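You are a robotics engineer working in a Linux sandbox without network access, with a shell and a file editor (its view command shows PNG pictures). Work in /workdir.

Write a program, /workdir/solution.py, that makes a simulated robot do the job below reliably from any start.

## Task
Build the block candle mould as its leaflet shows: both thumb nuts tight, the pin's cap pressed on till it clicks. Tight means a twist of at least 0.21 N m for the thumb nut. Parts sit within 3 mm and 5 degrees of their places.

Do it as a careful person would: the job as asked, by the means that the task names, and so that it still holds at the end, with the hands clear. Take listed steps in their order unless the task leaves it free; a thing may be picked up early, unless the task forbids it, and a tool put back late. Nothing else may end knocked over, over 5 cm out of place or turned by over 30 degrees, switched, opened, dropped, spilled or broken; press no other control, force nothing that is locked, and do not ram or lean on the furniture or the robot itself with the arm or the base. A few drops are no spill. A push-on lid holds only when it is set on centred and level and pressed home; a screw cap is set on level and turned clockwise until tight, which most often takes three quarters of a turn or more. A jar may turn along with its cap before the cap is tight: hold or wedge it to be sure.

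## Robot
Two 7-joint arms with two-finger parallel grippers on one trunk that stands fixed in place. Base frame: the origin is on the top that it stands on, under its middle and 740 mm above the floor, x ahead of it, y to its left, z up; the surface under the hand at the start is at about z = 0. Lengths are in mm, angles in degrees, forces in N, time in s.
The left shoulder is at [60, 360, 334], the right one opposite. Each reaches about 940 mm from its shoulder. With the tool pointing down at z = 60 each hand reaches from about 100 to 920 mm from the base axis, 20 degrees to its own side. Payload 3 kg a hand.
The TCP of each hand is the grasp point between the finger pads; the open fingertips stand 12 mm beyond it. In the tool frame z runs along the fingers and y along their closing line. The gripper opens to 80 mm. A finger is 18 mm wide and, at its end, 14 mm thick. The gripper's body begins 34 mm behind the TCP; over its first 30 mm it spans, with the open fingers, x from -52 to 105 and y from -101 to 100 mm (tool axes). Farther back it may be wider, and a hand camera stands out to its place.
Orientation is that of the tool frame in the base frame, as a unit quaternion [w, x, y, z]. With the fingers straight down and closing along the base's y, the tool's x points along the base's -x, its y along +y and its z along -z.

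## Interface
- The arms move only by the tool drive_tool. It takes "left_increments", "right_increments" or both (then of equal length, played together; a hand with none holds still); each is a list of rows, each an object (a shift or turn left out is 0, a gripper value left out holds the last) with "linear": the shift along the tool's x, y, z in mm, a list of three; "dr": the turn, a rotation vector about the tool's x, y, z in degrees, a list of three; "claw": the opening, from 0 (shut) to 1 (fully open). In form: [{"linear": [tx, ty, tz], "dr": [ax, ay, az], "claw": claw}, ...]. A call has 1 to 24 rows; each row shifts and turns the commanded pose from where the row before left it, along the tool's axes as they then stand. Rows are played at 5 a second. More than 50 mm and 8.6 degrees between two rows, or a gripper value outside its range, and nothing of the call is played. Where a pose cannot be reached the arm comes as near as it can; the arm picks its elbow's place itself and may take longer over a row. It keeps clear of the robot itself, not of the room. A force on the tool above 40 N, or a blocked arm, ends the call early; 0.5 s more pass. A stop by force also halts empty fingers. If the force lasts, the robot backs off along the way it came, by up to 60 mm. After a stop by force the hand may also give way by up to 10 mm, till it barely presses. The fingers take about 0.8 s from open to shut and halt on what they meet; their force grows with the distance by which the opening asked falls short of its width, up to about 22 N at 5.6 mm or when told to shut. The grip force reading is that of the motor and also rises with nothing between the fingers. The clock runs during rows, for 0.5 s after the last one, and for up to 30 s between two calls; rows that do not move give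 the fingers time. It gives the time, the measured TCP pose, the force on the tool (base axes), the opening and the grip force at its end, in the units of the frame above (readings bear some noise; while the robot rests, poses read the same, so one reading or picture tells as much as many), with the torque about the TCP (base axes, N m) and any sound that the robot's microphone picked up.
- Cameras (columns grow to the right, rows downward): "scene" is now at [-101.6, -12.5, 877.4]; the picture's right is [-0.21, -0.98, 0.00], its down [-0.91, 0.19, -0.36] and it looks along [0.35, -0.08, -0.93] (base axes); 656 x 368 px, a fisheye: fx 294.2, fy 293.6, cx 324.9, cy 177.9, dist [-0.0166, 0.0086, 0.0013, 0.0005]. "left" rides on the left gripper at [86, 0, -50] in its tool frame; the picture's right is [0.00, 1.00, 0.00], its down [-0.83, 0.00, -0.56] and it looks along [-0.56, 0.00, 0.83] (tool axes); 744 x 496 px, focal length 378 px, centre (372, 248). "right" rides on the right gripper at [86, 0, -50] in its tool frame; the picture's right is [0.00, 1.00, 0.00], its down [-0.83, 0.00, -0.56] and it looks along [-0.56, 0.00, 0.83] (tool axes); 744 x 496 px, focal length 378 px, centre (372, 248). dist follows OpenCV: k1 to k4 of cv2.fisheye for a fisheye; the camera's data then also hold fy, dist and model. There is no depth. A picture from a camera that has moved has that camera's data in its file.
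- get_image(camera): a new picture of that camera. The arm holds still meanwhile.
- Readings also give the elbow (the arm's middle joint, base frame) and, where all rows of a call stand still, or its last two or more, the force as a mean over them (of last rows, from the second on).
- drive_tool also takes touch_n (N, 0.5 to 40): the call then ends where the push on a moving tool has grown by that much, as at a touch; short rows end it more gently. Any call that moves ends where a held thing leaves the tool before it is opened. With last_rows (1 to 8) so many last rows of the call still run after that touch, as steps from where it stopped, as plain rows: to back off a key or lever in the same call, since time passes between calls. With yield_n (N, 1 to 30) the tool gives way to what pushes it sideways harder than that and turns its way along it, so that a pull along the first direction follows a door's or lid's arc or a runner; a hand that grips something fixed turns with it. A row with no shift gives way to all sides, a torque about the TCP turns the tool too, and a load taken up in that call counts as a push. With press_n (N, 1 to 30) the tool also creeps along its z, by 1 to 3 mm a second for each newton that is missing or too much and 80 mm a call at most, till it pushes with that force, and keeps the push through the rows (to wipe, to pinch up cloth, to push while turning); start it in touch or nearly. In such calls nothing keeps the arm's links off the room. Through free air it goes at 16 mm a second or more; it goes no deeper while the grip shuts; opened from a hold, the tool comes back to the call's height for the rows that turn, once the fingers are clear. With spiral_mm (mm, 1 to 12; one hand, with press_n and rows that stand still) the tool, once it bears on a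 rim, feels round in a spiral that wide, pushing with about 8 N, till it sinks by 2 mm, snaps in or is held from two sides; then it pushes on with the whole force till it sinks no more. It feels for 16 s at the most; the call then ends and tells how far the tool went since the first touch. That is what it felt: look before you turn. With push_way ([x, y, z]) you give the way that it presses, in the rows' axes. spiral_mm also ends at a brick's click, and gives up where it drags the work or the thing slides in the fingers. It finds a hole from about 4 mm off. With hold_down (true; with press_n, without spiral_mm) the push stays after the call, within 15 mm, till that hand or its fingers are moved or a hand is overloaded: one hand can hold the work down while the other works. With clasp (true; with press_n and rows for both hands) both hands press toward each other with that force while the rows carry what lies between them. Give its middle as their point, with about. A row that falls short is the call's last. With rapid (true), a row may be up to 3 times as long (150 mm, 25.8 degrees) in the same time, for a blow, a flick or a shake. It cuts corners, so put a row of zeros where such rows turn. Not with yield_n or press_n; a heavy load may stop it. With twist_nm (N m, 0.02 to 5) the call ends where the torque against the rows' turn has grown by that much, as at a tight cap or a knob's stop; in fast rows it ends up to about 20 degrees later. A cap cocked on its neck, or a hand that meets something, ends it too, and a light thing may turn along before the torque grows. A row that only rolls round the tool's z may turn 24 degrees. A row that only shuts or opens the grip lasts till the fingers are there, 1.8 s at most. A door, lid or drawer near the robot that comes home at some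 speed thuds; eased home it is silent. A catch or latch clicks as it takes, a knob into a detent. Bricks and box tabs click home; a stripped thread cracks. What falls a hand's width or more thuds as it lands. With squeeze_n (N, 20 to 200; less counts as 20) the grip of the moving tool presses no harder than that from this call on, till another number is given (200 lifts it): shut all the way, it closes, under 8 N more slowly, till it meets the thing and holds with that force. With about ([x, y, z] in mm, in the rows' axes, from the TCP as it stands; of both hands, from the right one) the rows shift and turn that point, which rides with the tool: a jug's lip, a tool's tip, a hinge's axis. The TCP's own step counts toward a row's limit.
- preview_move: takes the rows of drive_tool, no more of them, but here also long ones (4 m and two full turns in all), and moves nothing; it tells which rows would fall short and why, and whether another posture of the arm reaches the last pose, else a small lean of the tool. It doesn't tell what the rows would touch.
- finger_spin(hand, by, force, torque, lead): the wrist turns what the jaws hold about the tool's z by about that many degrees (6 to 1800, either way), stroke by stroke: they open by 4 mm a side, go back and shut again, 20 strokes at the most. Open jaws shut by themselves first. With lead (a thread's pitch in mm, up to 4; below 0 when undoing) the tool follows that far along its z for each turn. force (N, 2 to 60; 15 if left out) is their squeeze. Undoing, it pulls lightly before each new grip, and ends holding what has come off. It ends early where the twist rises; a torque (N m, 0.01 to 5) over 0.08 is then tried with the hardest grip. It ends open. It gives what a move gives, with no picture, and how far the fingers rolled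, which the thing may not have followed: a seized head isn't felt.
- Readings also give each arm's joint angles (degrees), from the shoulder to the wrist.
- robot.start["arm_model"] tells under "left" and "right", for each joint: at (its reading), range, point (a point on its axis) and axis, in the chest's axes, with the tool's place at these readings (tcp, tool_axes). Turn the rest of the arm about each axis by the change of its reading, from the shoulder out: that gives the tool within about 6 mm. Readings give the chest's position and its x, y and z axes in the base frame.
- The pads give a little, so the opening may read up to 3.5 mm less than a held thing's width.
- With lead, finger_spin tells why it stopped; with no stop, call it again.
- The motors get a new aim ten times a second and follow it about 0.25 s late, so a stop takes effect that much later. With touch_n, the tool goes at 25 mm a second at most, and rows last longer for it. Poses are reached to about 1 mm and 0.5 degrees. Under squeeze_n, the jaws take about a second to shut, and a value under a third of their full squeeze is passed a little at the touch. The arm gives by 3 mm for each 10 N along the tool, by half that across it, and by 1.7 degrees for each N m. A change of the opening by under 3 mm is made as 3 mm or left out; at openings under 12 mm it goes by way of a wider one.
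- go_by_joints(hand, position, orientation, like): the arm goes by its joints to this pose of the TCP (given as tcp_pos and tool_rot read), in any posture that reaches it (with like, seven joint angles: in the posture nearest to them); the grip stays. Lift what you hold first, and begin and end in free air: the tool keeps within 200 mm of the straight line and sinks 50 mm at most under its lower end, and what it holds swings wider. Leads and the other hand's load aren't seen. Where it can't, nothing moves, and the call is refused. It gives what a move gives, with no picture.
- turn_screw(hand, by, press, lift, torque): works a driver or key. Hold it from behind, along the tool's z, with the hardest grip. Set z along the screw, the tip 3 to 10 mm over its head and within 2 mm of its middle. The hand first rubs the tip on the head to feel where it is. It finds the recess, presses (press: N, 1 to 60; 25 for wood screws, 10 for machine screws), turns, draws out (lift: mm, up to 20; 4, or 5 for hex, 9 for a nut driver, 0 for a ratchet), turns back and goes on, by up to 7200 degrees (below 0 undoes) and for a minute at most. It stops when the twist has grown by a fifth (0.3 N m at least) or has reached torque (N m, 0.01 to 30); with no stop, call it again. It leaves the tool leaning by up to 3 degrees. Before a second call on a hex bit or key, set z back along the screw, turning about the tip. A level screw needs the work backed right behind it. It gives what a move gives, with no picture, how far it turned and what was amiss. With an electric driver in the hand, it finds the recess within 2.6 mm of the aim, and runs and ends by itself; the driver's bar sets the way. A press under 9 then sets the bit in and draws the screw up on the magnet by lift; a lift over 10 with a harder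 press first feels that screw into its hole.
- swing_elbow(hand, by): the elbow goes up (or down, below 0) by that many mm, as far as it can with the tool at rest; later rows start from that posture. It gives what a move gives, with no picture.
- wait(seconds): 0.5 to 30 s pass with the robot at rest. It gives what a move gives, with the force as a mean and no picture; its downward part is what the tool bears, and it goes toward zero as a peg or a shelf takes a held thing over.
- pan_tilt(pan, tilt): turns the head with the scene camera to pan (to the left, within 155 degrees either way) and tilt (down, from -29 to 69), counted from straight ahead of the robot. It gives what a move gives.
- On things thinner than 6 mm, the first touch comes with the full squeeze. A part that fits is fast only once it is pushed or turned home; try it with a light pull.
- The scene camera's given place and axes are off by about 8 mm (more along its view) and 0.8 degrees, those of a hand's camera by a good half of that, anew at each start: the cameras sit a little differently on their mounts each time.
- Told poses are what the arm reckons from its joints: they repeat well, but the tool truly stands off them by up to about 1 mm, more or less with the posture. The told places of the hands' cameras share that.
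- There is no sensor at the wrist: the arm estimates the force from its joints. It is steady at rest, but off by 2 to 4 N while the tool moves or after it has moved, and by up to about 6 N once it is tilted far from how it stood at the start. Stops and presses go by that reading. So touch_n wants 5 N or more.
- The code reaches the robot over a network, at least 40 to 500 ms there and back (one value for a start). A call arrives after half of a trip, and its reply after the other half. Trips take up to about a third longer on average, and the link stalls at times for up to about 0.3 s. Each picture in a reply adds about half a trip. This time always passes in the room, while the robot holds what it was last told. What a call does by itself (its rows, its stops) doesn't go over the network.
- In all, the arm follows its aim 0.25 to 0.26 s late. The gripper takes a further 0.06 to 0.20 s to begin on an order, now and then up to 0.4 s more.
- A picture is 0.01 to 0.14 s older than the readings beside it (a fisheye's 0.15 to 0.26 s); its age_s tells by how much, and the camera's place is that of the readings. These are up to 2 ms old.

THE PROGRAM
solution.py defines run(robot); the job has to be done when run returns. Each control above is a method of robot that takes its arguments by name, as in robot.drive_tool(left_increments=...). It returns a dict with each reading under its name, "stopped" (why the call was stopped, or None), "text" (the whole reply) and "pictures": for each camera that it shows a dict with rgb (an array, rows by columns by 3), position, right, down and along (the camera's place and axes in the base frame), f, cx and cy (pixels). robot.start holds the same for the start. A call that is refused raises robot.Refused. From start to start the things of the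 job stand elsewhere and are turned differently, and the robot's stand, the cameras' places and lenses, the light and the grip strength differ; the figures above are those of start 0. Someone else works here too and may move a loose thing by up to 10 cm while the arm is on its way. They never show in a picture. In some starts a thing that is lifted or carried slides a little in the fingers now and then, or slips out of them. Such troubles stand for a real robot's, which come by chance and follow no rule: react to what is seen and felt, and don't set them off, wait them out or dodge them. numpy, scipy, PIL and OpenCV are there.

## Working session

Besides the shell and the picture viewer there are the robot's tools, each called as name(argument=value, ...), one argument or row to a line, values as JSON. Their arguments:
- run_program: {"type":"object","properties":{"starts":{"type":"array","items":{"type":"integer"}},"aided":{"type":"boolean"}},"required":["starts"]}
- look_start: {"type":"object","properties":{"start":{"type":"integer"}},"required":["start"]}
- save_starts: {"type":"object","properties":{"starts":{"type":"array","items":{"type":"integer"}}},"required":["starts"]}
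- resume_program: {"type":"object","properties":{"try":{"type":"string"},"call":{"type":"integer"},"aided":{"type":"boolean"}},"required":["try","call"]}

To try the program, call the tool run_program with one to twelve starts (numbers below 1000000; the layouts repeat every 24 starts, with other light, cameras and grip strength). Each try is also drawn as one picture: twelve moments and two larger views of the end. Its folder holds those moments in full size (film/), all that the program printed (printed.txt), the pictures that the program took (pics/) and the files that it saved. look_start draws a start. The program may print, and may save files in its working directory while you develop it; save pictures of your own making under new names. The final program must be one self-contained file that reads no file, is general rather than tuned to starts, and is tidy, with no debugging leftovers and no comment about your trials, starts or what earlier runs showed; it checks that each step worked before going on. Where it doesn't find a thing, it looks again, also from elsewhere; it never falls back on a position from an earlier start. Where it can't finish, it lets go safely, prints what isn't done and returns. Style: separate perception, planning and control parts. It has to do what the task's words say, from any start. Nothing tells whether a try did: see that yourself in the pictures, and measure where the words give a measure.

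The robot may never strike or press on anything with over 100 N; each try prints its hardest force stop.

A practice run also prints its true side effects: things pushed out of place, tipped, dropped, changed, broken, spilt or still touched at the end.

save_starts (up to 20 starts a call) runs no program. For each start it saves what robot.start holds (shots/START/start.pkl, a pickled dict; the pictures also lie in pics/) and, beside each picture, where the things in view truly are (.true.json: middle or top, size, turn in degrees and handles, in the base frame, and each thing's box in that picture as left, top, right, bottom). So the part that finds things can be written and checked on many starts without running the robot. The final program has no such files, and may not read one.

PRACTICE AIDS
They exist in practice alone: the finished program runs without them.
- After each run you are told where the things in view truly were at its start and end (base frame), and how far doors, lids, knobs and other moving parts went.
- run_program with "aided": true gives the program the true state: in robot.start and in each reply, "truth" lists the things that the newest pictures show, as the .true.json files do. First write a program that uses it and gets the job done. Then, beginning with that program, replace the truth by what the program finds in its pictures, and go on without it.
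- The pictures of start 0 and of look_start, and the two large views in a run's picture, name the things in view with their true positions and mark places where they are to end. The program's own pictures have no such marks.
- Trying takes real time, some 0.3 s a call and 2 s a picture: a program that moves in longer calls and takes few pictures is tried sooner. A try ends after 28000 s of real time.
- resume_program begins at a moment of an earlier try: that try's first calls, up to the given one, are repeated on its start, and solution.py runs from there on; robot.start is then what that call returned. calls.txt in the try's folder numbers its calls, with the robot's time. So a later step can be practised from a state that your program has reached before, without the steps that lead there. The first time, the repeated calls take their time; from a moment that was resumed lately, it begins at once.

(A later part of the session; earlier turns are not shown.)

```bash
cd /workdir; cat src/40_arm_model.py src/50_planner.py
```

```text
# ================================================================================================
# Planning
# ================================================================================================

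class ArmModel:
    """Kinematics and rough bulk of one arm. A posture is a row of seven joint readings."""

    # Per joint: the twist and the side step from the joint before, then the step along the axis.
    LINKS = [turn(x=twist) @ shift(aside, 0, along) for twist, aside, along in (
        (0, 0, 0), (-90, 0, 0), (90, 0, 316), (90, 82.5, 0), (-90, -82.5, 384), (90, 0, 0), (90, 88, 207))]
    ZERO = np.array([0, 0, 0, 0, 0, 180, 180.0])
    # Balls (x, y, z, radius) that fill the pedestal and each link; the last link is the tool.
    BALLS = (
        ((0, 0, -295, 76), (-75, 0, -295, 72), (0, 0, -225, 68)),
        ((0, 0, -160, 58), (0, -20, -100, 58), (0, -45, -50, 58), (0, -68, 0, 60)),
        ((0, 0, 68, 60), (0, -50, 45, 58), (0, -100, 20, 58), (0, -160, 0, 58)),
        ((0, 0, -90, 56), (40, 30, -35, 56), (82.5, 55, 0, 56)),
        ((0, 0, 55, 56), (-40, 35, 30, 56), (-82.5, 95, 0, 56)),
        ((0, 0, -230, 56), (0, 45, -180, 44), (0, 75, -125, 34), (0, 85, -65, 34), (0, 75, 0, 52)),
        ((0, 0, 0, 50), (45, 0, 0, 48), (88, 35, 0, 46), (88, -15, 0, 46)),
        ((0, 0, -130, 46), (0, 60, -125, 28), (97, 0, -60, 20), (55, 0, -80, 12), (-38, 0, -57, 22),
         *((0, y, z, 24) for y in (-82, -41, 0, 41, 82) for z in (-54, -88)),
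         (0, -48, -5, 18), (0, 48, -5, 18)),
    )
    LINK_OF = np.concatenate([[k] * len(balls) for k, balls in enumerate(BALLS)])
    RADII = np.array([ball[3] for balls in BALLS for ball in balls], float)
    MAST = np.array([(-30, 0, 30, 58), (15, 0, 95, 34), (-30, 0, 95, 34),
                     *((-45 - 0.09 * z, 0, 110 + z, 26) for z in range(0, 700, 35)),
                     (-130, 0, 880, 90)], float)

    def __init__(self, told, chest):
        self.shoulder = np.array(told['point'][0]) + chest
        self.limits = np.array(told['range'], float)
        side = np.sign(told['axis'][0][2])
        self.sense = np.array([side, 1, side, -1, side, -1, side])

    @classmethod
    def _link(cls, k, angles):
        spin = np.zeros(np.shape(angles) + (4, 4))
        spin[..., 0, 0] = spin[..., 1, 1] = np.cos(angles)
        spin[..., 1, 0] = np.sin(angles)
        spin[..., 0, 1] = -spin[..., 1, 0]
        spin[..., 2, 2] = spin[..., 3, 3] = 1
        return cls.LINKS[k] @ spin

    def frames(self, postures):
        """The frames of the pedestal and the seven links, for rows of postures."""
        angles = np.radians(np.atleast_2d(postures) * self.sense + self.ZERO)
        frames = [np.broadcast_to(shift(*self.shoulder), (len(angles), 4, 4))]
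        for k in range(7):
            frames.append(frames[-1] @ self._link(k, angles[:, k]))
        return frames

    def balls(self, postures):
        return np.concatenate([(frame @ np.c_[np.array(balls)[:, :3], np.ones(len(balls))].T)[:, :3]
                               for frame, balls in zip(self.frames(postures), self.BALLS)],
                              axis=2).transpose(0, 2, 1)

    def postures(self, pose, spacing=2.5):
        """The postures within the joint limits that reach a pose, for a sweep of the last joint."""
        last = np.radians(np.arange(*self.limits[6], spacing) * self.sense[6] + self.ZERO[6])
        wrist = pose @ inverse(self._link(6, last))
        seen = (inverse(wrist) @ np.r_[self.shoulder, 1])[:, :3]
        upper, lower = np.hypot(316, 82.5), np.hypot(384, 82.5)
        with np.errstate(invalid='ignore', divide='ignore'):
            bend = np.arccos(((seen ** 2).sum(1) - upper ** 2 - lower ** 2) / (2 * upper * lower))
            elbow = -bend - np.arctan2(82.5, 316) - np.arctan2(82.5, 384)
            along = inverse(self._link(3, np.nan_to_num(elbow)) @ self._link(4, 0.0)) @ [0, 0, -316, 1]
            roll = np.arcsin(seen[:, 2] / along[:, 0])
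        found = []
        for fifth in (roll, np.pi - roll):
            sixth = (np.arctan2(along[:, 2], along[:, 0] * np.cos(fifth))
                     - np.arctan2(seen[:, 1], seen[:, 0]))
            forearm = self._link(3, elbow) @ self._link(4, fifth) @ self._link(5, sixth)
            ball = wrist[:, :3, :3] @ forearm[:, :3, :3].transpose(0, 2, 1)
            for sign in (1, -1):
                found.append(np.c_[np.arctan2(sign * ball[:, 1, 2], sign * ball[:, 0, 2]),
                                   sign * np.arccos(np.clip(ball[:, 2, 2], -1, 1)),
                                   np.arctan2(sign * ball[:, 2, 1], -sign * ball[:, 2, 0]),
                                   elbow, fifth, sixth, last])
        middle = self.limits.mean(axis=1)
        found = (np.degrees(np.concatenate(found)) - self.ZERO) * self.sense
        found = (found - middle + 180) % 360 - 180 + middle
        return found[self.slack(found).min(axis=1) >= 0]

    def jacobians(self, postures):
        """The tool's poses, and how they move with each joint: mm per radian, and radians times 200."""
        frames = np.stack(self.frames(postures)[1:], axis=1)
        axes = frames[..., :3, 2] * self.sense[:, None]
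        moves = np.cross(axes, frames[:, -1:, :3, 3] - frames[..., :3, 3])
        return frames[:, -1], np.concatenate([moves, 200 * axes], axis=2).transpose(0, 2, 1)

    def follow(self, postures, poses):
        """The postures that lead through close poses with the least motion; not a number where none does."""
        chain = []
        for pose in poses:
            for _ in range(2):
                now, jacobians = self.jacobians(np.nan_to_num(postures))
                spin = pose[:3, :3] @ now[:, :3, :3].transpose(0, 2, 1)
                error = np.c_[pose[:3, 3] - now[:, :3, 3], 100 * (spin - spin.transpose(0, 2, 1))[:, [2, 0, 1], [1, 2, 0]]]
                across = jacobians.transpose(0, 2, 1)
                change = across @ np.linalg.solve(jacobians @ across + np.eye(6), error[..., None])
                postures = postures + np.degrees(change[..., 0])
            postures = np.where(np.abs(error).max(axis=1, keepdims=True) < 5, postures, np.nan)
            chain.append(postures)
        return np.array(chain)

    def slack(self, postures):
        """How far each joint is from its nearer limit."""
        return np.minimum(postures - self.limits[:, 0], self.limits[:, 1] - postures)

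    @staticmethod
    def _gap(centres, radii, others, other_radii):
        spans = np.linalg.norm(centres[:, :, None] - others[:, None], axis=-1)
        return (spans - radii[:, None] - other_radii).min(axis=(1, 2))

    def own_gap(self, balls):
        """The least gap between the far links and the arm's own near links or the mast."""
        hand, near, moving = self.LINK_OF >= 6, self.LINK_OF <= 2, self.LINK_OF >= 3
        forearm, foot = self.LINK_OF == 5, self.LINK_OF <= 1
        return np.min([
            self._gap(balls[:, hand], self.RADII[hand], balls[:, near], self.RADII[near]),
            self._gap(balls[:, forearm], self.RADII[forearm], balls[:, foot], self.RADII[foot]),
            self._gap(balls[:, moving], self.RADII[moving], self.MAST[None, :, :3], self.MAST[:, 3])],
            axis=0)

    def gap_to_arm(self, balls, other):
        return self._gap(balls, self.RADII, other, self.RADII)


class Clutter:
    """Points on the skins of the things that an arm has to keep clear of."""

    def __init__(self, things, others):
        self.points = np.concatenate([[(0, 0, -999)], others,
                                      *(carry(thing.pose, thing.kind.shape.skin) for thing in things)])
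        self.tree = cKDTree(self.points[::3])

    def distance(self, points):
        return np.minimum(self.tree.query(points, distance_upper_bound=150)[0], 150)

    def near(self, pose, reach):
        """The points within a level reach of a pose."""
        return self.points[np.linalg.norm(self.points[:, :2] - pose[:2, 3], axis=1) < reach]


class Scene:
    """What the program knows of the things on the table. A part in a hand is not among them."""

    def __init__(self):
        self.things, self.table = [], None
        self.strangers = np.zeros((0, 3))  # points on things that are no part of the job

    def all_of(self, kind):
        return [thing for thing in self.things if thing.kind is kind]

    def blockers(self, *without):
        return [(thing.pose, thing.kind.shape.solids) for thing in self.things if thing not in without]

    def clutter(self, without=None, filled=()):
        """The clutter without one thing, as it will be once some more seats are filled."""
        coming = [Thing(seat.kind, seat.pose) for seat in filled]
        return Clutter([thing for thing in self.things if thing is not without] + coming, self.strangers)

    def free_slots(self, kind):
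        slots = [slot for rack in self.all_of(RACK) for slot in rack_slots(rack) if slot.kind is kind]
        return [slot for slot in slots if all(apart(slot.pose, thing.pose) > 10 for thing in self.things)]


@dataclass(eq=False)
class Route:
    """A way between a gate high over the table and a pose for work, from which it rises straight up."""
    side: str
    gate: np.ndarray
    above: np.ndarray
    lifted: np.ndarray
    work: np.ndarray
    posture: np.ndarray  # at the gate
    cost: float


@dataclass(eq=False)
class Move:
    """How one arm takes a part to a seat."""
    thing: Thing
    hold: Hold
    fetch: Route
    seat: Seat
    twin: np.ndarray
    drop: float
    bring: Route
    cost: float


GATE_HEIGHT = 330.0
ROOM = box((-400, 720), (-1000, 560), (12, 1400))  # the arms stay within this
PARKED = {'left': upright(300, 370, 540) @ FINGERS_DOWN, 'right': upright(250, -590, 540, -45) @ FINGERS_DOWN}
ARM_COSTS = {'right': 0.0, 'left': 2.0}
STROKE = 60.0  # how far a nut is turned in one grip
# How a route may bow on its way up: a step and a tilt toward a bearing, which is 0 away from the shoulder.
BOWS = ((0, 0, 0), (45, 0, 0), (0, 15, 0), (90, 0, 0), (-45, 0, 0), (40, 15, 70), (40, 15, -70), (-90, 0, 0),
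        (0, -15, 0))


def gap_to_solids(points, pose, solids):
    """The least distance from some points to each of some boxes at a pose, up to 10 mm."""
    local = (points - pose[:3, 3]) @ pose[:3, :3]
    near = ((local > solids[:, 0].min(axis=0) - 10) & (local < solids[:, 1].max(axis=0) + 10)).all(axis=1)
    return box_distance(local[near], solids).min(axis=0, initial=10)


def hand_is_clear(points, poses, opening):
    solids = hand_solids(opening)
    needed = np.where(np.arange(len(solids)) < 6, 0.8, 4.0)
    for pose in poses:
        lowest = pose[2, 3] + (solids * pose[2, :3]).min(axis=1).sum(axis=1)
        if (lowest < needed).any() or (
                gap_to_solids(points[points[:, 2] > lowest.min() - 5], pose, solids) < needed).any():
            return False
    return True


def opening_for(hold, taking):
    return min(80.0, max(hold.width + (16 if taking else 8), 13))


def stroke_poses(axis, start, angle=STROKE):
    """The poses of a tool that turns a nut clockwise about an upright axis."""
    pivot = shift(*axis[:3, 3])
    return [pivot @ turn(z=-turned) @ inverse(pivot) @ start for turned in np.linspace(0, angle, int(abs(angle) / 7.6) + 2)]


class Planner:
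    """Chooses the arm, the hold and the arm's postures for each move of a part."""

    def __init__(self, scene, models):
        self.scene, self.models = scene, models
        self.refused = []  # the routes that the robot said it can't follow
        self.parked = {}
        for side, model in models.items():
            postures = model.postures(PARKED[side])
            plain = [yaw_of(PARKED[side] @ FINGERS_DOWN), 0, 0]
            self.parked[side] = postures[np.abs(postures[:, [0, 2, 4]] - plain).sum(axis=1).argmin()]
        self.other_arm = {side: models[other].balls(self.parked[other])
                          for side, other in itertools.permutations(models)}

    def gaps(self, side, postures, clutter):
        """For each posture, the arm's gaps to its own body, to the other arm and to the room's things."""
        model = self.models[side]
        balls = model.balls(postures)
        links = (model.LINK_OF >= 3) & (model.LINK_OF <= 6)
        room = np.minimum(-box_distance(balls[:, links], [ROOM])[..., 0], clutter.distance(balls[:, links]))
        return np.c_[model.own_gap(balls), model.gap_to_arm(balls, self.other_arm[side]),
                     (room - model.RADII[links]).min(axis=1)]

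    def strain(self, side, postures, clutter):
        """How awkward each posture is; infinite where the arm is at a limit or too near anything."""
        model, strain = self.models[side], np.full(len(postures), np.inf)
        usable = np.nan_to_num(model.slack(postures).min(axis=1)) >= 1.5
        if usable.any():
            postures = postures[usable]
            agility = np.linalg.svd(model.jacobians(postures)[1], compute_uv=False)[:, -1]
            margins = np.c_[model.slack(postures) / 15, (agility - 15) / 50,
                            (self.gaps(side, postures, clutter) - [20, 20, 0]) / [46, 46, 25]]
            costs = 4 * (np.clip(1 - margins, 0, 1) ** 2).sum(axis=1) + np.abs(postures[:, [2, 4]]).sum(axis=1) / 300
            strain[usable] = np.where(margins.min(axis=1) > 0, costs, np.inf)
        return strain

    def stances(self, side, pose, clutter):
        """The usable postures for a pose, easiest first, and their strains."""
        postures = self.models[side].postures(pose)
        strain = self.strain(side, postures, clutter)
        order = np.argsort(strain)[:np.isfinite(strain).sum()]
        return postures[order], strain[order]

    def trace(self, side, starts, poses, clutter):
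        """Follows poses from several postures. Gives the last postures and the cost of each way."""
        model = self.models[side]
        chain = model.follow(starts, poses)
        worst = self.strain(side, chain[::-2].reshape(-1, 7), clutter).reshape(-1, len(starts)).max(axis=0)
        cramped = np.nan_to_num(model.slack(chain)).min(axis=(0, 2)) < 8
        return chain[-1], 0.3 * worst + 2.5 * cramped

    def sweep_is_clear(self, side, start, end, clutter, load):
        """Whether the arm and its load stay in free air while the joints turn evenly."""
        model = self.models[side]
        postures = np.linspace(start, end, int(np.abs(end - start).max() / 4) + 2)
        hand, tools = model.LINK_OF == 7, model.frames(postures)[-1]
        gaps = [*(self.gaps(side, postures, clutter) - [14, 14, 0]).T,
                (clutter.distance(model.balls(postures)[:, hand]) - model.RADII[hand]).min(axis=1),
                tools[:, 2, 3] - GATE_HEIGHT + 60]
        if load is not None:
            gaps.append(clutter.distance([carry(tool, load) for tool in tools]).min(axis=1))
        return all(gap.min() >= min(12, gap[0], gap[-1]) - 1 for gap in gaps)

    def way(self, side, start, end, load=None):
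        """Postures that lead from one posture in free air to another. The load is a held part's points."""
        clutter = self.scene.clutter()
        if self.sweep_is_clear(side, start, end, clutter, load):
            return [end]
        chance = np.random.default_rng(0)
        for spread in (20, 35, 55):
            vias = start + chance.uniform(0.2, 0.8, (1500, 1)) * (end - start) + chance.normal(0, spread, (1500, 7))
            tools = self.models[side].frames(vias)[-1]
            vias = vias[(tools[:, 2, 3] > GATE_HEIGHT) & (tools[:, 2, 2] < -0.4)]
            vias = vias[self.strain(side, vias, clutter) < 5]
            vias = sorted(vias, key=lambda via: np.linalg.norm(via - start) + np.linalg.norm(via - end))[:30]
            firsts = [via for via in vias if self.sweep_is_clear(side, start, via, clutter, load)]
            lasts = [via for via in vias if self.sweep_is_clear(side, via, end, clutter, load)]
            for first, last in sorted(itertools.product(firsts, lasts), key=lambda pair: pair[0] is not pair[1]):
                if self.sweep_is_clear(side, first, last, clutter, load):
                    return [first, end] if first is last else [first, last, end]
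        return None

    def route(self, side, kind, hold, work, rise, opening, clutter, limit=np.inf, stroke=()):
        """The easiest route by which a hand gets to a part and away again, with it or without, or None.

        The stroke is a row of poses that the hand has to go through from the pose for work.
        """
        model, near = self.models[side], clutter.near(work, 300)
        if not hand_is_clear(near, [work, *stroke], opening):
            return None
        starts, strain = self.stances(side, work, clutter)
        lifted = between(work, shift(z=rise) @ work, 12)
        if not len(starts) or strain[0] > limit or not hand_is_clear(near, lifted, opening):
            return None
        some = np.unique((np.linspace(0, 1, 26) ** 1.5 * (len(starts) - 1)).astype(int))
        strain = strain[some] + (2 * self.trace(side, starts[some], stroke, clutter)[1] if stroke else 0)
        starts = model.follow(starts[some], lifted[::-2][::-1])[-1]
        usable = np.isfinite(strain + self.strain(side, starts, clutter))
        starts, strain, best = starts[usable], strain[usable], None
        with_part = np.r_[near, carry(work @ inverse(hold.pose), kind.shape.skin)]
        outward = np.degrees(np.arctan2(*(work[:2, 3] - model.shoulder[:2])[::-1]))
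        for step, tilt, bearing in BOWS if usable.any() else ():
            pivot = upright(*lifted[-1][:3, 3], outward + bearing)
            above = pivot @ shift(step, 0, 40) @ turn(y=tilt) @ inverse(pivot) @ lifted[-1]
            gate = shift(z=max(GATE_HEIGHT - above[2, 3], 1)) @ above
            way = between(lifted[-1], above, 15) + between(above, gate, 30)
            if hand_is_clear(with_part, way, opening) and all(
                    gap_to_solids(near, pose @ inverse(hold.pose), kind.shape.solids).min() > 3 for pose in way):
                ends, costs = self.trace(side, starts, way, clutter)
                costs += strain + abs(step) / 150 + abs(tilt) / 25 + self.doubt(side, work, ends)
                if costs.min() < (np.inf if best is None else best.cost):
                    best = Route(side, gate, above, lifted[-1], work, ends[costs.argmin()], costs.min())
                if costs.min() < strain.min() + 1:
                    break
        return best

    def doubt(self, side, work, postures):
        """What it costs more to try a route like some that were refused."""
        costs = np.zeros(len(postures))
        for route in self.refused:
            if route.side == side and apart(route.work, work) < 20 and tilt_of(inverse(route.work) @ work) < 10:
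                same = (np.abs(postures - route.posture).max(axis=1) < 20) & is_near(route.work, work, 3, 3)
                costs += np.where(same, np.inf, 1.2)
        return costs

    def direct(self, thing, seats, grip=None, filled=()):
        """The easiest move of a part to one of the seats in one hold, or None.

        With a grip, the part is in that hand already. The move is made once some more seats are filled.
        """
        clutter, kind, routes, best = self.scene.clutter(thing, filled), thing.kind, {}, None

        def route(side, hold, work, rise, opening, limit):
            key = side, rise, opening, *work.round(2).ravel()
            if key not in routes:
                routes[key] = self.route(side, kind, hold, work, rise, opening, clutter, limit)
            return routes[key]

        options = [(grip.side, grip.hold)] if grip else itertools.product(ARM_COSTS, kind.holds)
        for side, hold in sorted(options, key=lambda option: ARM_COSTS[option[0]] + option[1].cost):
            spent = ARM_COSTS[side] + hold.cost
            limit = np.inf if best is None else best.cost - spent - 0.8
            if limit < 0:
                break
            ends, fetch = list(self.ends(seats, hold, clutter)), None
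            if ends and not grip:
                rise = 6 if hold.rough else 25
                fetch = route(side, hold, thing.pose @ hold.pose, rise, opening_for(hold, True), 2 * limit)
                if fetch is None:
                    continue
                spent += 0.5 * fetch.cost
            for seat, twin, drop, work in ends:
                bring = route(side, hold, work, seat.depth - drop + 16, opening_for(hold, False), limit)
                cost = np.inf if bring is None else spent + bring.cost + drop / 25
                if cost < (np.inf if best is None else best.cost):
                    best = Move(thing, hold, fetch, seat, twin, drop, bring, cost)
        return best

    @staticmethod
    def ends(seats, hold, clutter):
        """The ways in which the hand has room to set a part on a seat: with the least drop for each twin."""
        for seat in seats:
            near = clutter.near(seat.pose, 300)
            for twin in () if hold.rough and seat.on else seat.kind.twins:
                for drop in seat.drops:
                    work = shift(z=drop) @ seat.pose @ twin @ hold.pose
                    if hand_is_clear(near, [work], opening_for(hold, False)):
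                        yield seat, twin, drop, work
                        break

    def free_spots(self, thing, filled=()):
        """Where a part can be set down: in the rack, or on bare table where the arms have most room."""
        if thing.kind in RACKED:
            return self.scene.free_slots(thing.kind)
        clutter = self.scene.clutter(thing, filled)
        radius = np.linalg.norm(thing.kind.shape.corners[:, :2], axis=1).max()
        spots = lattice(20, 180, 500, 0) + [320, -200, 0]
        spots = spots[(self.scene.table.room(spots) > radius + 8) & (clutter.distance(spots) > radius + 15)]
        reach = np.linalg.norm(spots[:, :2] - self.models['right'].shoulder[:2], axis=1)
        merit = (clutter.distance(spots + [0, 0, 90]) + np.minimum(clutter.distance(spots), 70)
                 - np.maximum(np.abs(reach - 440) - 130, 0))
        chosen = []
        for spot in spots[np.argsort(-merit)]:
            if len(chosen) < 8 and all(np.linalg.norm(spot - other) > 60 for other in chosen):
                chosen.append(spot)
        return [Seat(thing.kind, upright(*spot, yaw), 0) for spot in chosen
                for yaw in np.arange(0, thing.kind.period or 1, 45)]

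    def relay(self, thing, seats, grip=None, filled=()):
        """A move that sets a part down where a direct move can take it to one of the seats, or None."""
        best, found = None, dict(vars(thing))
        for spot in self.free_spots(thing, filled):
            thing.put(spot.pose)
            second = self.direct(thing, seats, None, filled)
            vars(thing).update(found)
            first = second and self.direct(thing, [spot], grip)
            if first:
                first.cost += second.cost + 3
                if best is None or first.cost < best.cost:
                    best = first
                if second.cost < 6:
                    break
        return best

    def move(self, things, seats, grip=None):
        """The next move toward having one of some parts on one of some seats, or None."""
        moves = [self.direct(thing, seats, grip) for thing in things]
        if not any(move and move.cost < 12 for move in moves):
            moves += [self.relay(thing, seats, grip) for thing in things]
        return min(filter(None, moves), key=lambda move: move.cost, default=None)

    def access(self, part, place, choices, turning=False):
        """The easiest of some holds for work on a part that is built in, and the route to it."""
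        clutter, best, least = self.scene.clutter(part), None, np.inf
        for side, hold in itertools.product(ARM_COSTS, choices):
            spent, work = ARM_COSTS[side] + hold.cost, place @ hold.pose
            if not hold.rough and spent < least:
                route = self.route(side, part.kind, hold, work, 30, opening_for(hold, False), clutter, least - spent,
                                   stroke_poses(place, work)[1:] if turning else ())
                if route and spent + route.cost < least:
                    best, least = (hold, route), spent + route.cost
        if best is None:
            raise Trouble(f'neither arm has room to work on the {part.kind.name}')
        return best
```

```bash
cd /workdir; cat src/60_control.py src/70_lookout.py
```

```text
# ================================================================================================
# Control
# ================================================================================================

class Refusal(Trouble):
    """The robot would not carry out a motion; nothing has moved."""


class Link:
    """The connection to the robot. It keeps the latest readings and counts the clicks that were heard."""

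    def __init__(self, robot):
        self.robot, self.readings, self.clicks = robot, robot.start, 0

    def call(self, name, **arguments):
        try:
            reply = getattr(self.robot, name)(**arguments)
        except self.robot.Refused as refusal:
            raise Refusal(f'{name} was refused: {refusal}') from None
        if 'clock' in reply:
            self.readings = reply
        sounds = ' '.join(line for line in reply['text'].splitlines() if line.startswith('heard'))
        self.clicks += 'snap' in sounds or 'click' in sounds
        return reply


def camera_pose(picture):
    pose = shift(*picture['position'])
    pose[:3, :3] = Rotation.from_matrix(np.c_[picture['right'], picture['down'], picture['along']]).as_matrix()
    return pose


def tool_pose(readings, side):
    pose = shift(*readings[f'{side}_tcp_pos'])
    pose[:3, :3] = Rotation.from_quat(np.roll(readings[f'{side}_tool_rot'], -1)).as_matrix()
    return pose


def rows_through(poses):
    """The rows that take the tool from the first pose through the others."""
    steps = [as_step(inverse(start) @ end) for start, end in zip(poses, poses[1:])]
    return [{'linear': step[:3].tolist(), 'dr': step[3:].tolist()} for step in steps]


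def claw(opening):
    return {'claw': float(np.clip(opening / 80, 0, 1))}


class Arm:
    """One arm with its gripper and its camera."""

    def __init__(self, link, side, model, told_mount):
        self.link, self.side, self.model = link, side, model
        self.told_mount, self.mount, self.calibrated = told_mount, told_mount, False
        self.grip = None

    def reading(self, name):
        return np.array(self.link.readings[f'{self.side}_{name}'], float)

    @property
    def tool(self):
        return tool_pose(self.link.readings, self.side)

    @property
    def opening(self):
        return float(self.reading('gripper_width'))

    def look(self):
        """A new picture. The tool's turn is taken from the camera's axes, which are told more finely."""
        picture = self.link.call('get_image', camera=self.side)['pictures'][self.side]
        tool = camera_pose(picture) @ inverse(self.told_mount)
        tool[:3, 3] = self.reading('tcp_pos')
        view = View(picture, tool, self.mount, self.opening)
        return view if self.grip is None else self.grip.watch(view)

    def play(self, rows, **options):
        return self.link.call('drive_tool', **{f'{self.side}_increments': rows}, **options)

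    def drive(self, poses, **options):
        """Moves the tool through poses, one to a row. Gives why it was stopped, or None."""
        rows = rows_through([self.tool, *poses])
        for first in range(0, len(rows), 24):
            stopped = self.play(rows[first:first + 24], **options)['stopped']
            if stopped:
                return stopped
        return None

    def can_reach(self, poses):
        rows = rows_through([self.tool, *poses])
        return 'fall short' not in self.link.call('preview_move', **{f'{self.side}_increments': rows})['text']

    def glide(self, goal, pace=12.0, **options):
        """Moves the tool in a straight line through free air and lets it come to rest."""
        for _ in range(2):
            stopped = self.drive([*between(self.tool, goal, pace, 5), goal], **options)
            if stopped:
                raise Trouble(f'the {self.side} hand was stopped: {stopped}')
            if is_near(self.tool, goal, 2, 1.5):
                return
        if not is_near(self.tool, goal, 4, 2.5):
            raise Trouble(f'the {self.side} hand fell short of its aim')

    def approach(self, pose, points, within=0.35):
        """Comes down onto a pose, anew till some points of the tool's frame are plumb over their aims.

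        The joints stick on short steps, so each correction is made on a way up and down again.
        """
        for _ in range(6):
            miss = np.linalg.norm((carry(self.tool, points) - carry(pose, points))[:, :2], axis=1).max()
            if miss <= within:
                break
            aim = self.tool @ nudge((1 if miss > 1 else 0.7) * as_step(inverse(self.tool) @ pose))
            self.drive([shift(z=height) @ aim for height in (3, 6, 4, 2, 0)])

    def lower(self, depth, pace=2.0, **options):
        """Moves the aim straight down, or up for a depth below 0. Gives why it was stopped, or None."""
        return self.drive(between(self.tool, shift(z=-depth) @ self.tool, pace), **options)

    def sink(self, height, pace=2.0, **options):
        """Moves straight down to a height and eases off if it is held up. Gives how far above that it is."""
        stopped = self.lower(self.tool[2, 3] - height, pace, **options)
        short = self.tool[2, 3] - height
        if short > 1.5 and not stopped:
            self.lower(1 - short)
        return short

    def feel(self, reach, force):
        """Presses down and feels round in a spiral for a hole."""
        self.play([{}] * 2, press_n=force, spiral_mm=reach, push_way=(-self.tool[2, :3]).tolist())

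    def press(self, height, force):
        """Presses down in short steps, no lower than a height, till something clicks, and eases off."""
        clicks, idle, aim = self.link.clicks, self.reading('wrist_force')[2], self.tool[2, 3]
        while self.link.clicks == clicks and self.reading('wrist_force')[2] - idle < force and aim > height - 25:
            aim -= 1.2
            if self.lower(1.2):
                return
            if self.tool[2, 3] < height:
                break
        self.lower(min(aim - self.tool[2, 3], 0), 4)

    def swing(self, posture):
        pose = self.model.frames(posture)[-1][0]
        quaternion = np.roll(Rotation.from_matrix(pose[:3, :3]).as_quat(), 1)
        reply = self.link.call('go_by_joints', hand=self.side, position=pose[:3, 3].tolist(),
                               orientation=quaternion.tolist(), like=posture.tolist())
        if reply['stopped']:
            raise Trouble(f'the {self.side} arm was stopped: {reply["stopped"]}')

    def open(self, opening):
        self.play([claw(opening), {}])

    def shut(self):
        self.open(0)


class Wrench:
    """Turns a nut clockwise with the hardest grip, stroke by stroke, from the pose that the hand has."""

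    def __init__(self, arm, axis, opening):
        self.arm, self.axis, self.start, self.opening = arm, axis, arm.tool, opening

    def stroke(self, **options):
        """Grips, turns, lets go and turns back. Gives whether a twist ended the turn."""
        arm, poses = self.arm, stroke_poses(self.axis, self.start)
        poses = [shift(z=-down) @ pose for down, pose in zip(np.linspace(0, 0.7, len(poses)), poses)]
        if not is_near(arm.tool, self.start, 1.8, 2):
            arm.glide(self.start)
        stopped = arm.play([claw(0), *rows_through(poses)], **options)['stopped']
        width, push = arm.opening, np.linalg.norm(arm.reading('wrist_force'))
        log('  stroke', options, stopped, width, round(push), round(yaw_of(self.start @ inverse(arm.tool))))
        if stopped:
            poses = [*stroke_poses(self.axis, self.start, yaw_of(self.start @ inverse(arm.tool)))[:-1], arm.tool]
        arm.play([claw(self.opening), *rows_through(poses[::-1])])
        if push > 22 or abs(width - 26.5) > 3:
            raise Trouble(f'the grip on a nut was {width:.0f} mm wide and pushed with {push:.0f} N')
        return bool(stopped)

    def tighten(self, gap, twist):
        """Runs the nut down through a gap and draws it on till the fingers slip. Gives whether it took the twist."""
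        for _ in range(int((gap - 0.6) / LEAD * 360 / STROKE)):
            self.stroke()
        felt = []
        while len(felt) < 20 and sum(felt[-4:]) < 3:
            felt.append(self.stroke(twist_nm=twist))
        for _ in range(3):
            self.stroke()
        return sum(felt[-4:]) >= 3


class Pilot:
    """Takes the arms through free air and along routes. One arm works while the other is parked."""

    def __init__(self, arms, planner):
        self.arms, self.planner, self.working, self.route = arms, planner, arms['right'], None

    def begin(self):
        for arm in self.arms.values():
            arm.glide(shift(-60, 0, max(400 - arm.tool[2, 3], 0)) @ arm.tool, pace=30)
        self.arms['left'].swing(self.planner.parked['left'])

    def park(self):
        self.travel(self.working, self.planner.parked[self.working.side])

    def travel(self, arm, posture):
        if self.working is not arm:
            self.park()
            self.working = arm
        start = arm.reading('joint angles')
        load = arm.grip and carry(arm.grip.pose, arm.grip.thing.kind.shape.skin[::5])
        way = self.planner.way(arm.side, start, posture, load)
        if way is None:
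            raise Refusal(f'there is no free way for the {arm.side} arm')
        for end in way:
            for stage in np.linspace(start, end, int(np.abs(end - start)[:6].max() / 70) + 2)[1:]:
                self.swing(arm, start, stage)
                start = stage

    def swing(self, arm, start, end, splits=2):
        """A swing by the joints. One that the robot refuses is made in halves."""
        try:
            arm.swing(end)
        except Refusal:
            if not splits:
                raise
            self.swing(arm, start, (start + end) / 2, splits - 1)
            self.swing(arm, (start + end) / 2, end, splits - 1)

    def enter(self, route, stroke=()):
        """Goes to a route's gate and has the robot check the way down from there and up again."""
        arm, way = self.arms[route.side], [route.above, route.lifted, route.work, *stroke]
        try:
            self.travel(arm, route.posture)
            arm.play([{}])
            if not arm.can_reach([*way, *way[-2::-1], route.gate]):
                raise Refusal(f'the {arm.side} arm would fall short on its way down')
        except Refusal:
            self.planner.refused.append(route)
            raise
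        self.route = route

    def leave(self, until='gate'):
        """Goes straight up and then back along the route that was entered, if any."""
        arm, route = self.working, self.route
        if route is not None:
            rise = route.lifted[2, 3] - arm.tool[2, 3]
            if rise > 2:
                arm.glide(shift(z=rise) @ arm.tool, pace=6)
            if arm.tool[2, 3] < route.above[2, 3] - 5:
                arm.glide(route.above)
            if until == 'gate':
                arm.glide(route.gate, pace=20)
                self.route = None


# Points on the table for pictures from above, each with the yaw of the hand; the later rounds look from elsewhere.
OVERVIEWS = (((350, -430, 0), (350, -60, 0)), ((270, -560, -40), (260, -150, 30)), ((300, -330, 25), (380, -620, 0)))
LOOSE = ((BASE, 1), (RACK, 1), (FRAME, 1), (BAR, 1), (PAD, 1), (NUT, 2), (CAP, 1))
UNCALIBRATED = (7, 7, 5, 1, 1, 2)  # how far off a camera may show a thing before its place on the hand is known


def slacks(thing):
    """How far off its place a thing may seem to stand if it was left alone, and how far if it was nudged."""
    yaw = np.degrees(0.3 / np.linalg.norm(thing.kind.shape.corners[:, :2], axis=1).max()) if thing.kind.period else 0.01
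    if thing.on is None:
        return np.array([1, 1, 0.8, 0.05, 0.05, yaw]), np.array([4, 4, 1.2, 0.1, 0.1, 10 * yaw])
    lean = 1.5 if thing.kind is PIN else 0.4
    return np.array([0.6, 0.6, 0.4, lean, lean, yaw]), np.array([1.5, 1.5, 2.5, 3, 3, 3 * yaw])


class Lookout:
    """Takes pictures and keeps the scene up to date."""

    def __init__(self, scene, planner, pilot):
        self.scene, self.planner, self.pilot = scene, planner, pilot

    def look_at(self, arm, target, distance, yaw, pitch):
        """A picture of a point from so far away, or None where the arm can't go there."""
        pose = shift(*target) @ turn(z=yaw) @ FINGERS_DOWN @ turn(y=pitch)
        pose = pose @ shift(*-carry(arm.told_mount, [0, 0, distance]))
        postures, strain = self.planner.stances(arm.side, pose, self.scene.clutter())
        if not len(postures) or strain[0] > 4:
            return None
        try:
            self.pilot.travel(arm, postures[0])
        except Refusal:
            return None
        arm.play([{}])
        return arm.look()

    def overview(self, places):
        views = [self.look_at(self.pilot.arms['right'], (x, y, 0), 600, yaw, 34) for x, y, yaw in places]
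        return list(filter(None, views))

    def calibrate(self, arm, thing):
        """Finds where the arm's camera truly sits, from pictures of a large thing from many sides."""
        facing = np.degrees(np.arctan2(*(thing.pose[:2, 3] - arm.model.shoulder[:2])[::-1]))
        shape, blockers, views, poses = thing.kind.shape, self.scene.blockers(thing), [], []
        for yaw, pitch in ((0, 34), (0, 8), (70, 12), (70, 34), (140, 30), (-70, 34), (-70, 12), (-120, 30), (0, 55)):
            view = self.look_at(arm, carry(thing.pose, [0, 0, 20]), 400, facing + yaw, pitch)
            if view:
                seen = track([view], shape, thing.pose, UNCALIBRATED, blockers)
                if seen.support > 0.6:
                    views.append(view)
                    poses.append(seen.pose)
        if len(views) < 4:
            raise Trouble(f'the {arm.side} camera has too few clear pictures of the {thing.kind.name}')
        arm.mount, miss = true_mount(views, shape, poses, blockers)
        log('calibrated', arm.side, len(views), round(miss, 2), as_step(inverse(arm.told_mount) @ arm.mount).round(2))
        arm.calibrated = True
        for view in views:
            view.mount = arm.mount
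        pose = track(views, shape, thing.pose, UNCALIBRATED, blockers).pose
        log('  at', as_step(pose).round(2))
        thing.put(levelled(pose, 0))

    def survey(self):
        """Calibrates the right camera and finds all the things of the job."""
        arm, views = self.pilot.arms['right'], []
        for places in OVERVIEWS:
            views += self.overview(places)
            if not arm.calibrated:
                seen = best_of(seen for view in views for seen in Table([view]).find(BASE, ()))
                if seen.support < 0.6:
                    continue
                self.scene.things = [Thing(BASE, seen.pose)]
                self.calibrate(arm, self.scene.things[0])
                for view in views:
                    view.mount = arm.mount
            self.scene.table = Table(views)
            for kind, count in LOOSE:
                for _ in range(count - len(self.scene.all_of(kind))):
                    self.discover(kind)
            if not self.missing():
                self.note_surroundings()
                return
        raise Trouble(f'no picture shows the {" or the ".join(self.missing())}')

    def missing(self):
        return [kind.name for kind, count in LOOSE if len(self.scene.all_of(kind)) < count]

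    def search(self, kind, where=None):
        """The pose of a thing that lies on the table and is none of the known things, or None."""
        others = self.scene.all_of(kind)
        seen = best_of(seen for seen in self.scene.table.find(kind, self.scene.blockers(), where)
                       if all(apart(seen.pose, other.pose) > 20 for other in others))
        log('search', kind.name, as_step(seen.pose).round(1), round(seen.support, 2))
        return levelled(seen.pose, kind.rests[0][2, 3]) if seen.support > 0.45 else None

    def discover(self, kind):
        pose = self.search(kind)
        if pose is not None:
            thing, views = Thing(kind, pose), self.scene.table.views
            self.scene.things.append(thing)
            for slot in rack_slots(thing) if kind is RACK else ():
                rivals = [other for other in rack_slots(thing) if np.allclose(other.place, slot.place)]
                if slot.kind is max(rivals, key=lambda other: paint_merit(views, other.kind, other.pose)[0]).kind:
                    self.scene.things.append(Thing(slot.kind, slot.place, thing))

    def note_surroundings(self):
        """Adds what the arms must keep clear of: the frame's rest, the leaflets and any other things."""
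        scene, table = self.scene, self.scene.table
        frame, bar = scene.all_of(FRAME)[0].pose, scene.all_of(BAR)[0].pose
        side = np.sign(carry(inverse(frame), bar[:3, 3])[1])
        scene.things.append(Thing(REST, upright(*carry(frame, [0, 26 * side, 0])[:2], 0, yaw_of(frame))))
        back = table.covered[table.covered[:, 0] > 430]
        back = back[table.room(back - [18, 0, 0]) > 0]
        for seen in table.find(LEAFLET, scene.blockers(), back, (-102, -78)):
            if len(scene.all_of(LEAFLET)) < 2 and all(apart(seen.pose, other.pose) > 400 for other in scene.all_of(LEAFLET)):
                scene.things.append(Thing(LEAFLET, seen.pose))
                log('leaflet', seen.pose[:3, 3].round(), round(yaw_of(seen.pose)), round(seen.support, 2))
        scene.strangers = table.strangers(scene.clutter())

    def follow(self, views, thing):
        """Corrects a thing's pose by some pictures. Gives whether they show it, or None if it is out of sight."""
        seen, moved = find_again(views, thing.kind.shape, thing.anchor, *slacks(thing), self.scene.blockers(thing))
        if seen.points < 20:
            return None
        if seen.support < (0.55 if thing.on is None else 0.4):
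            return False
        if moved:
            log('  MOVED', thing.kind.name, as_step(inverse(thing.anchor) @ seen.pose))
            sunk = shift(z=thing.anchor[2, 3] - seen.pose[2, 3]) @ seen.pose
            thing.put(sunk if thing.on else levelled(sunk, sunk[2, 3]), thing.on)
        thing.drift = inverse(thing.anchor) @ seen.pose
        return True

    def confirm(self, views, *things):
        """Follows some things, each after what it stands on. The latest picture has to show them, too."""
        for thing in dict.fromkeys(other for thing in things for other in (thing.on, thing) if other):
            if self.follow(views, thing) is False or (len(views) > 1 and not self.shows(views[-1], thing)):
                raise Trouble(f'the {thing.kind.name} is not seen where it should be')

    def shows(self, view, thing):
        seen = fit([view], thing.kind.shape, thing.pose, thing.pose, slacks(thing)[0], self.scene.blockers(thing), (2, 1.5))
        return seen.points < 20 or seen.support > 0.35

    def gauge(self, views, part, place, most):
        """How high a part stands over a place on its stud, from nothing up to the most."""
        seen = track(views, part.kind.shape, shift(z=most / 2) @ place, np.array([0.4, 0.4, most / 3, 0.1, 0.1, 0.01]),
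                     self.scene.blockers(part))
        if seen.support < 0.4:
            raise Trouble(f'the {part.kind.name} is not seen on its stud')
        part.put(seen.pose, part.on)
        log('  gauge', round(seen.pose[2, 3] - place[2, 3], 2))
        return seen.pose[2, 3] - place[2, 3]

    def look_round(self):
        """Looks at the whole table again and finds the things that have been moved."""
        scene, views = self.scene, []
        lost = [thing for thing in scene.things if thing.on is None and thing.kind in dict(LOOSE)]
        for places in OVERVIEWS:
            views += self.overview(places)
            scene.table = Table(views)
            lost = [thing for thing in lost if not self.follow(views, thing)]
            for thing in list(lost):
                known = scene.things
                load = [other for other in known if other.on is thing]
                scene.things = [other for other in known if other not in lost and other.on not in lost]
                pose = self.search_loaded(thing, load) if load else self.search(thing.kind)
                scene.things = known
                if pose is not None:
                    twin = max(thing.kind.twins, key=lambda twin: np.trace(inverse(thing.pose) @ pose @ twin))
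                    print(f'The {thing.kind.name} is now {apart(pose, thing.pose):.0f} mm from where it was.')
                    thing.put(pose @ twin)
                    lost.remove(thing)
            if not lost:
                return
        raise Trouble(f'no picture shows the {lost[0].kind.name} any more')

    def search_loaded(self, thing, load):
        """The pose of a thing that was moved a little way with parts on it, or None."""
        shape = thing.kind.shape.joined([(part.kind.shape, part.place) for part in load])
        seen = self.scene.table.find_near(shape, thing.pose, self.scene.blockers())
        log('search loaded', thing.kind.name, as_step(seen.pose).round(1), round(seen.support, 2))
        return levelled(seen.pose, 0) if seen.support > 0.45 else None
```

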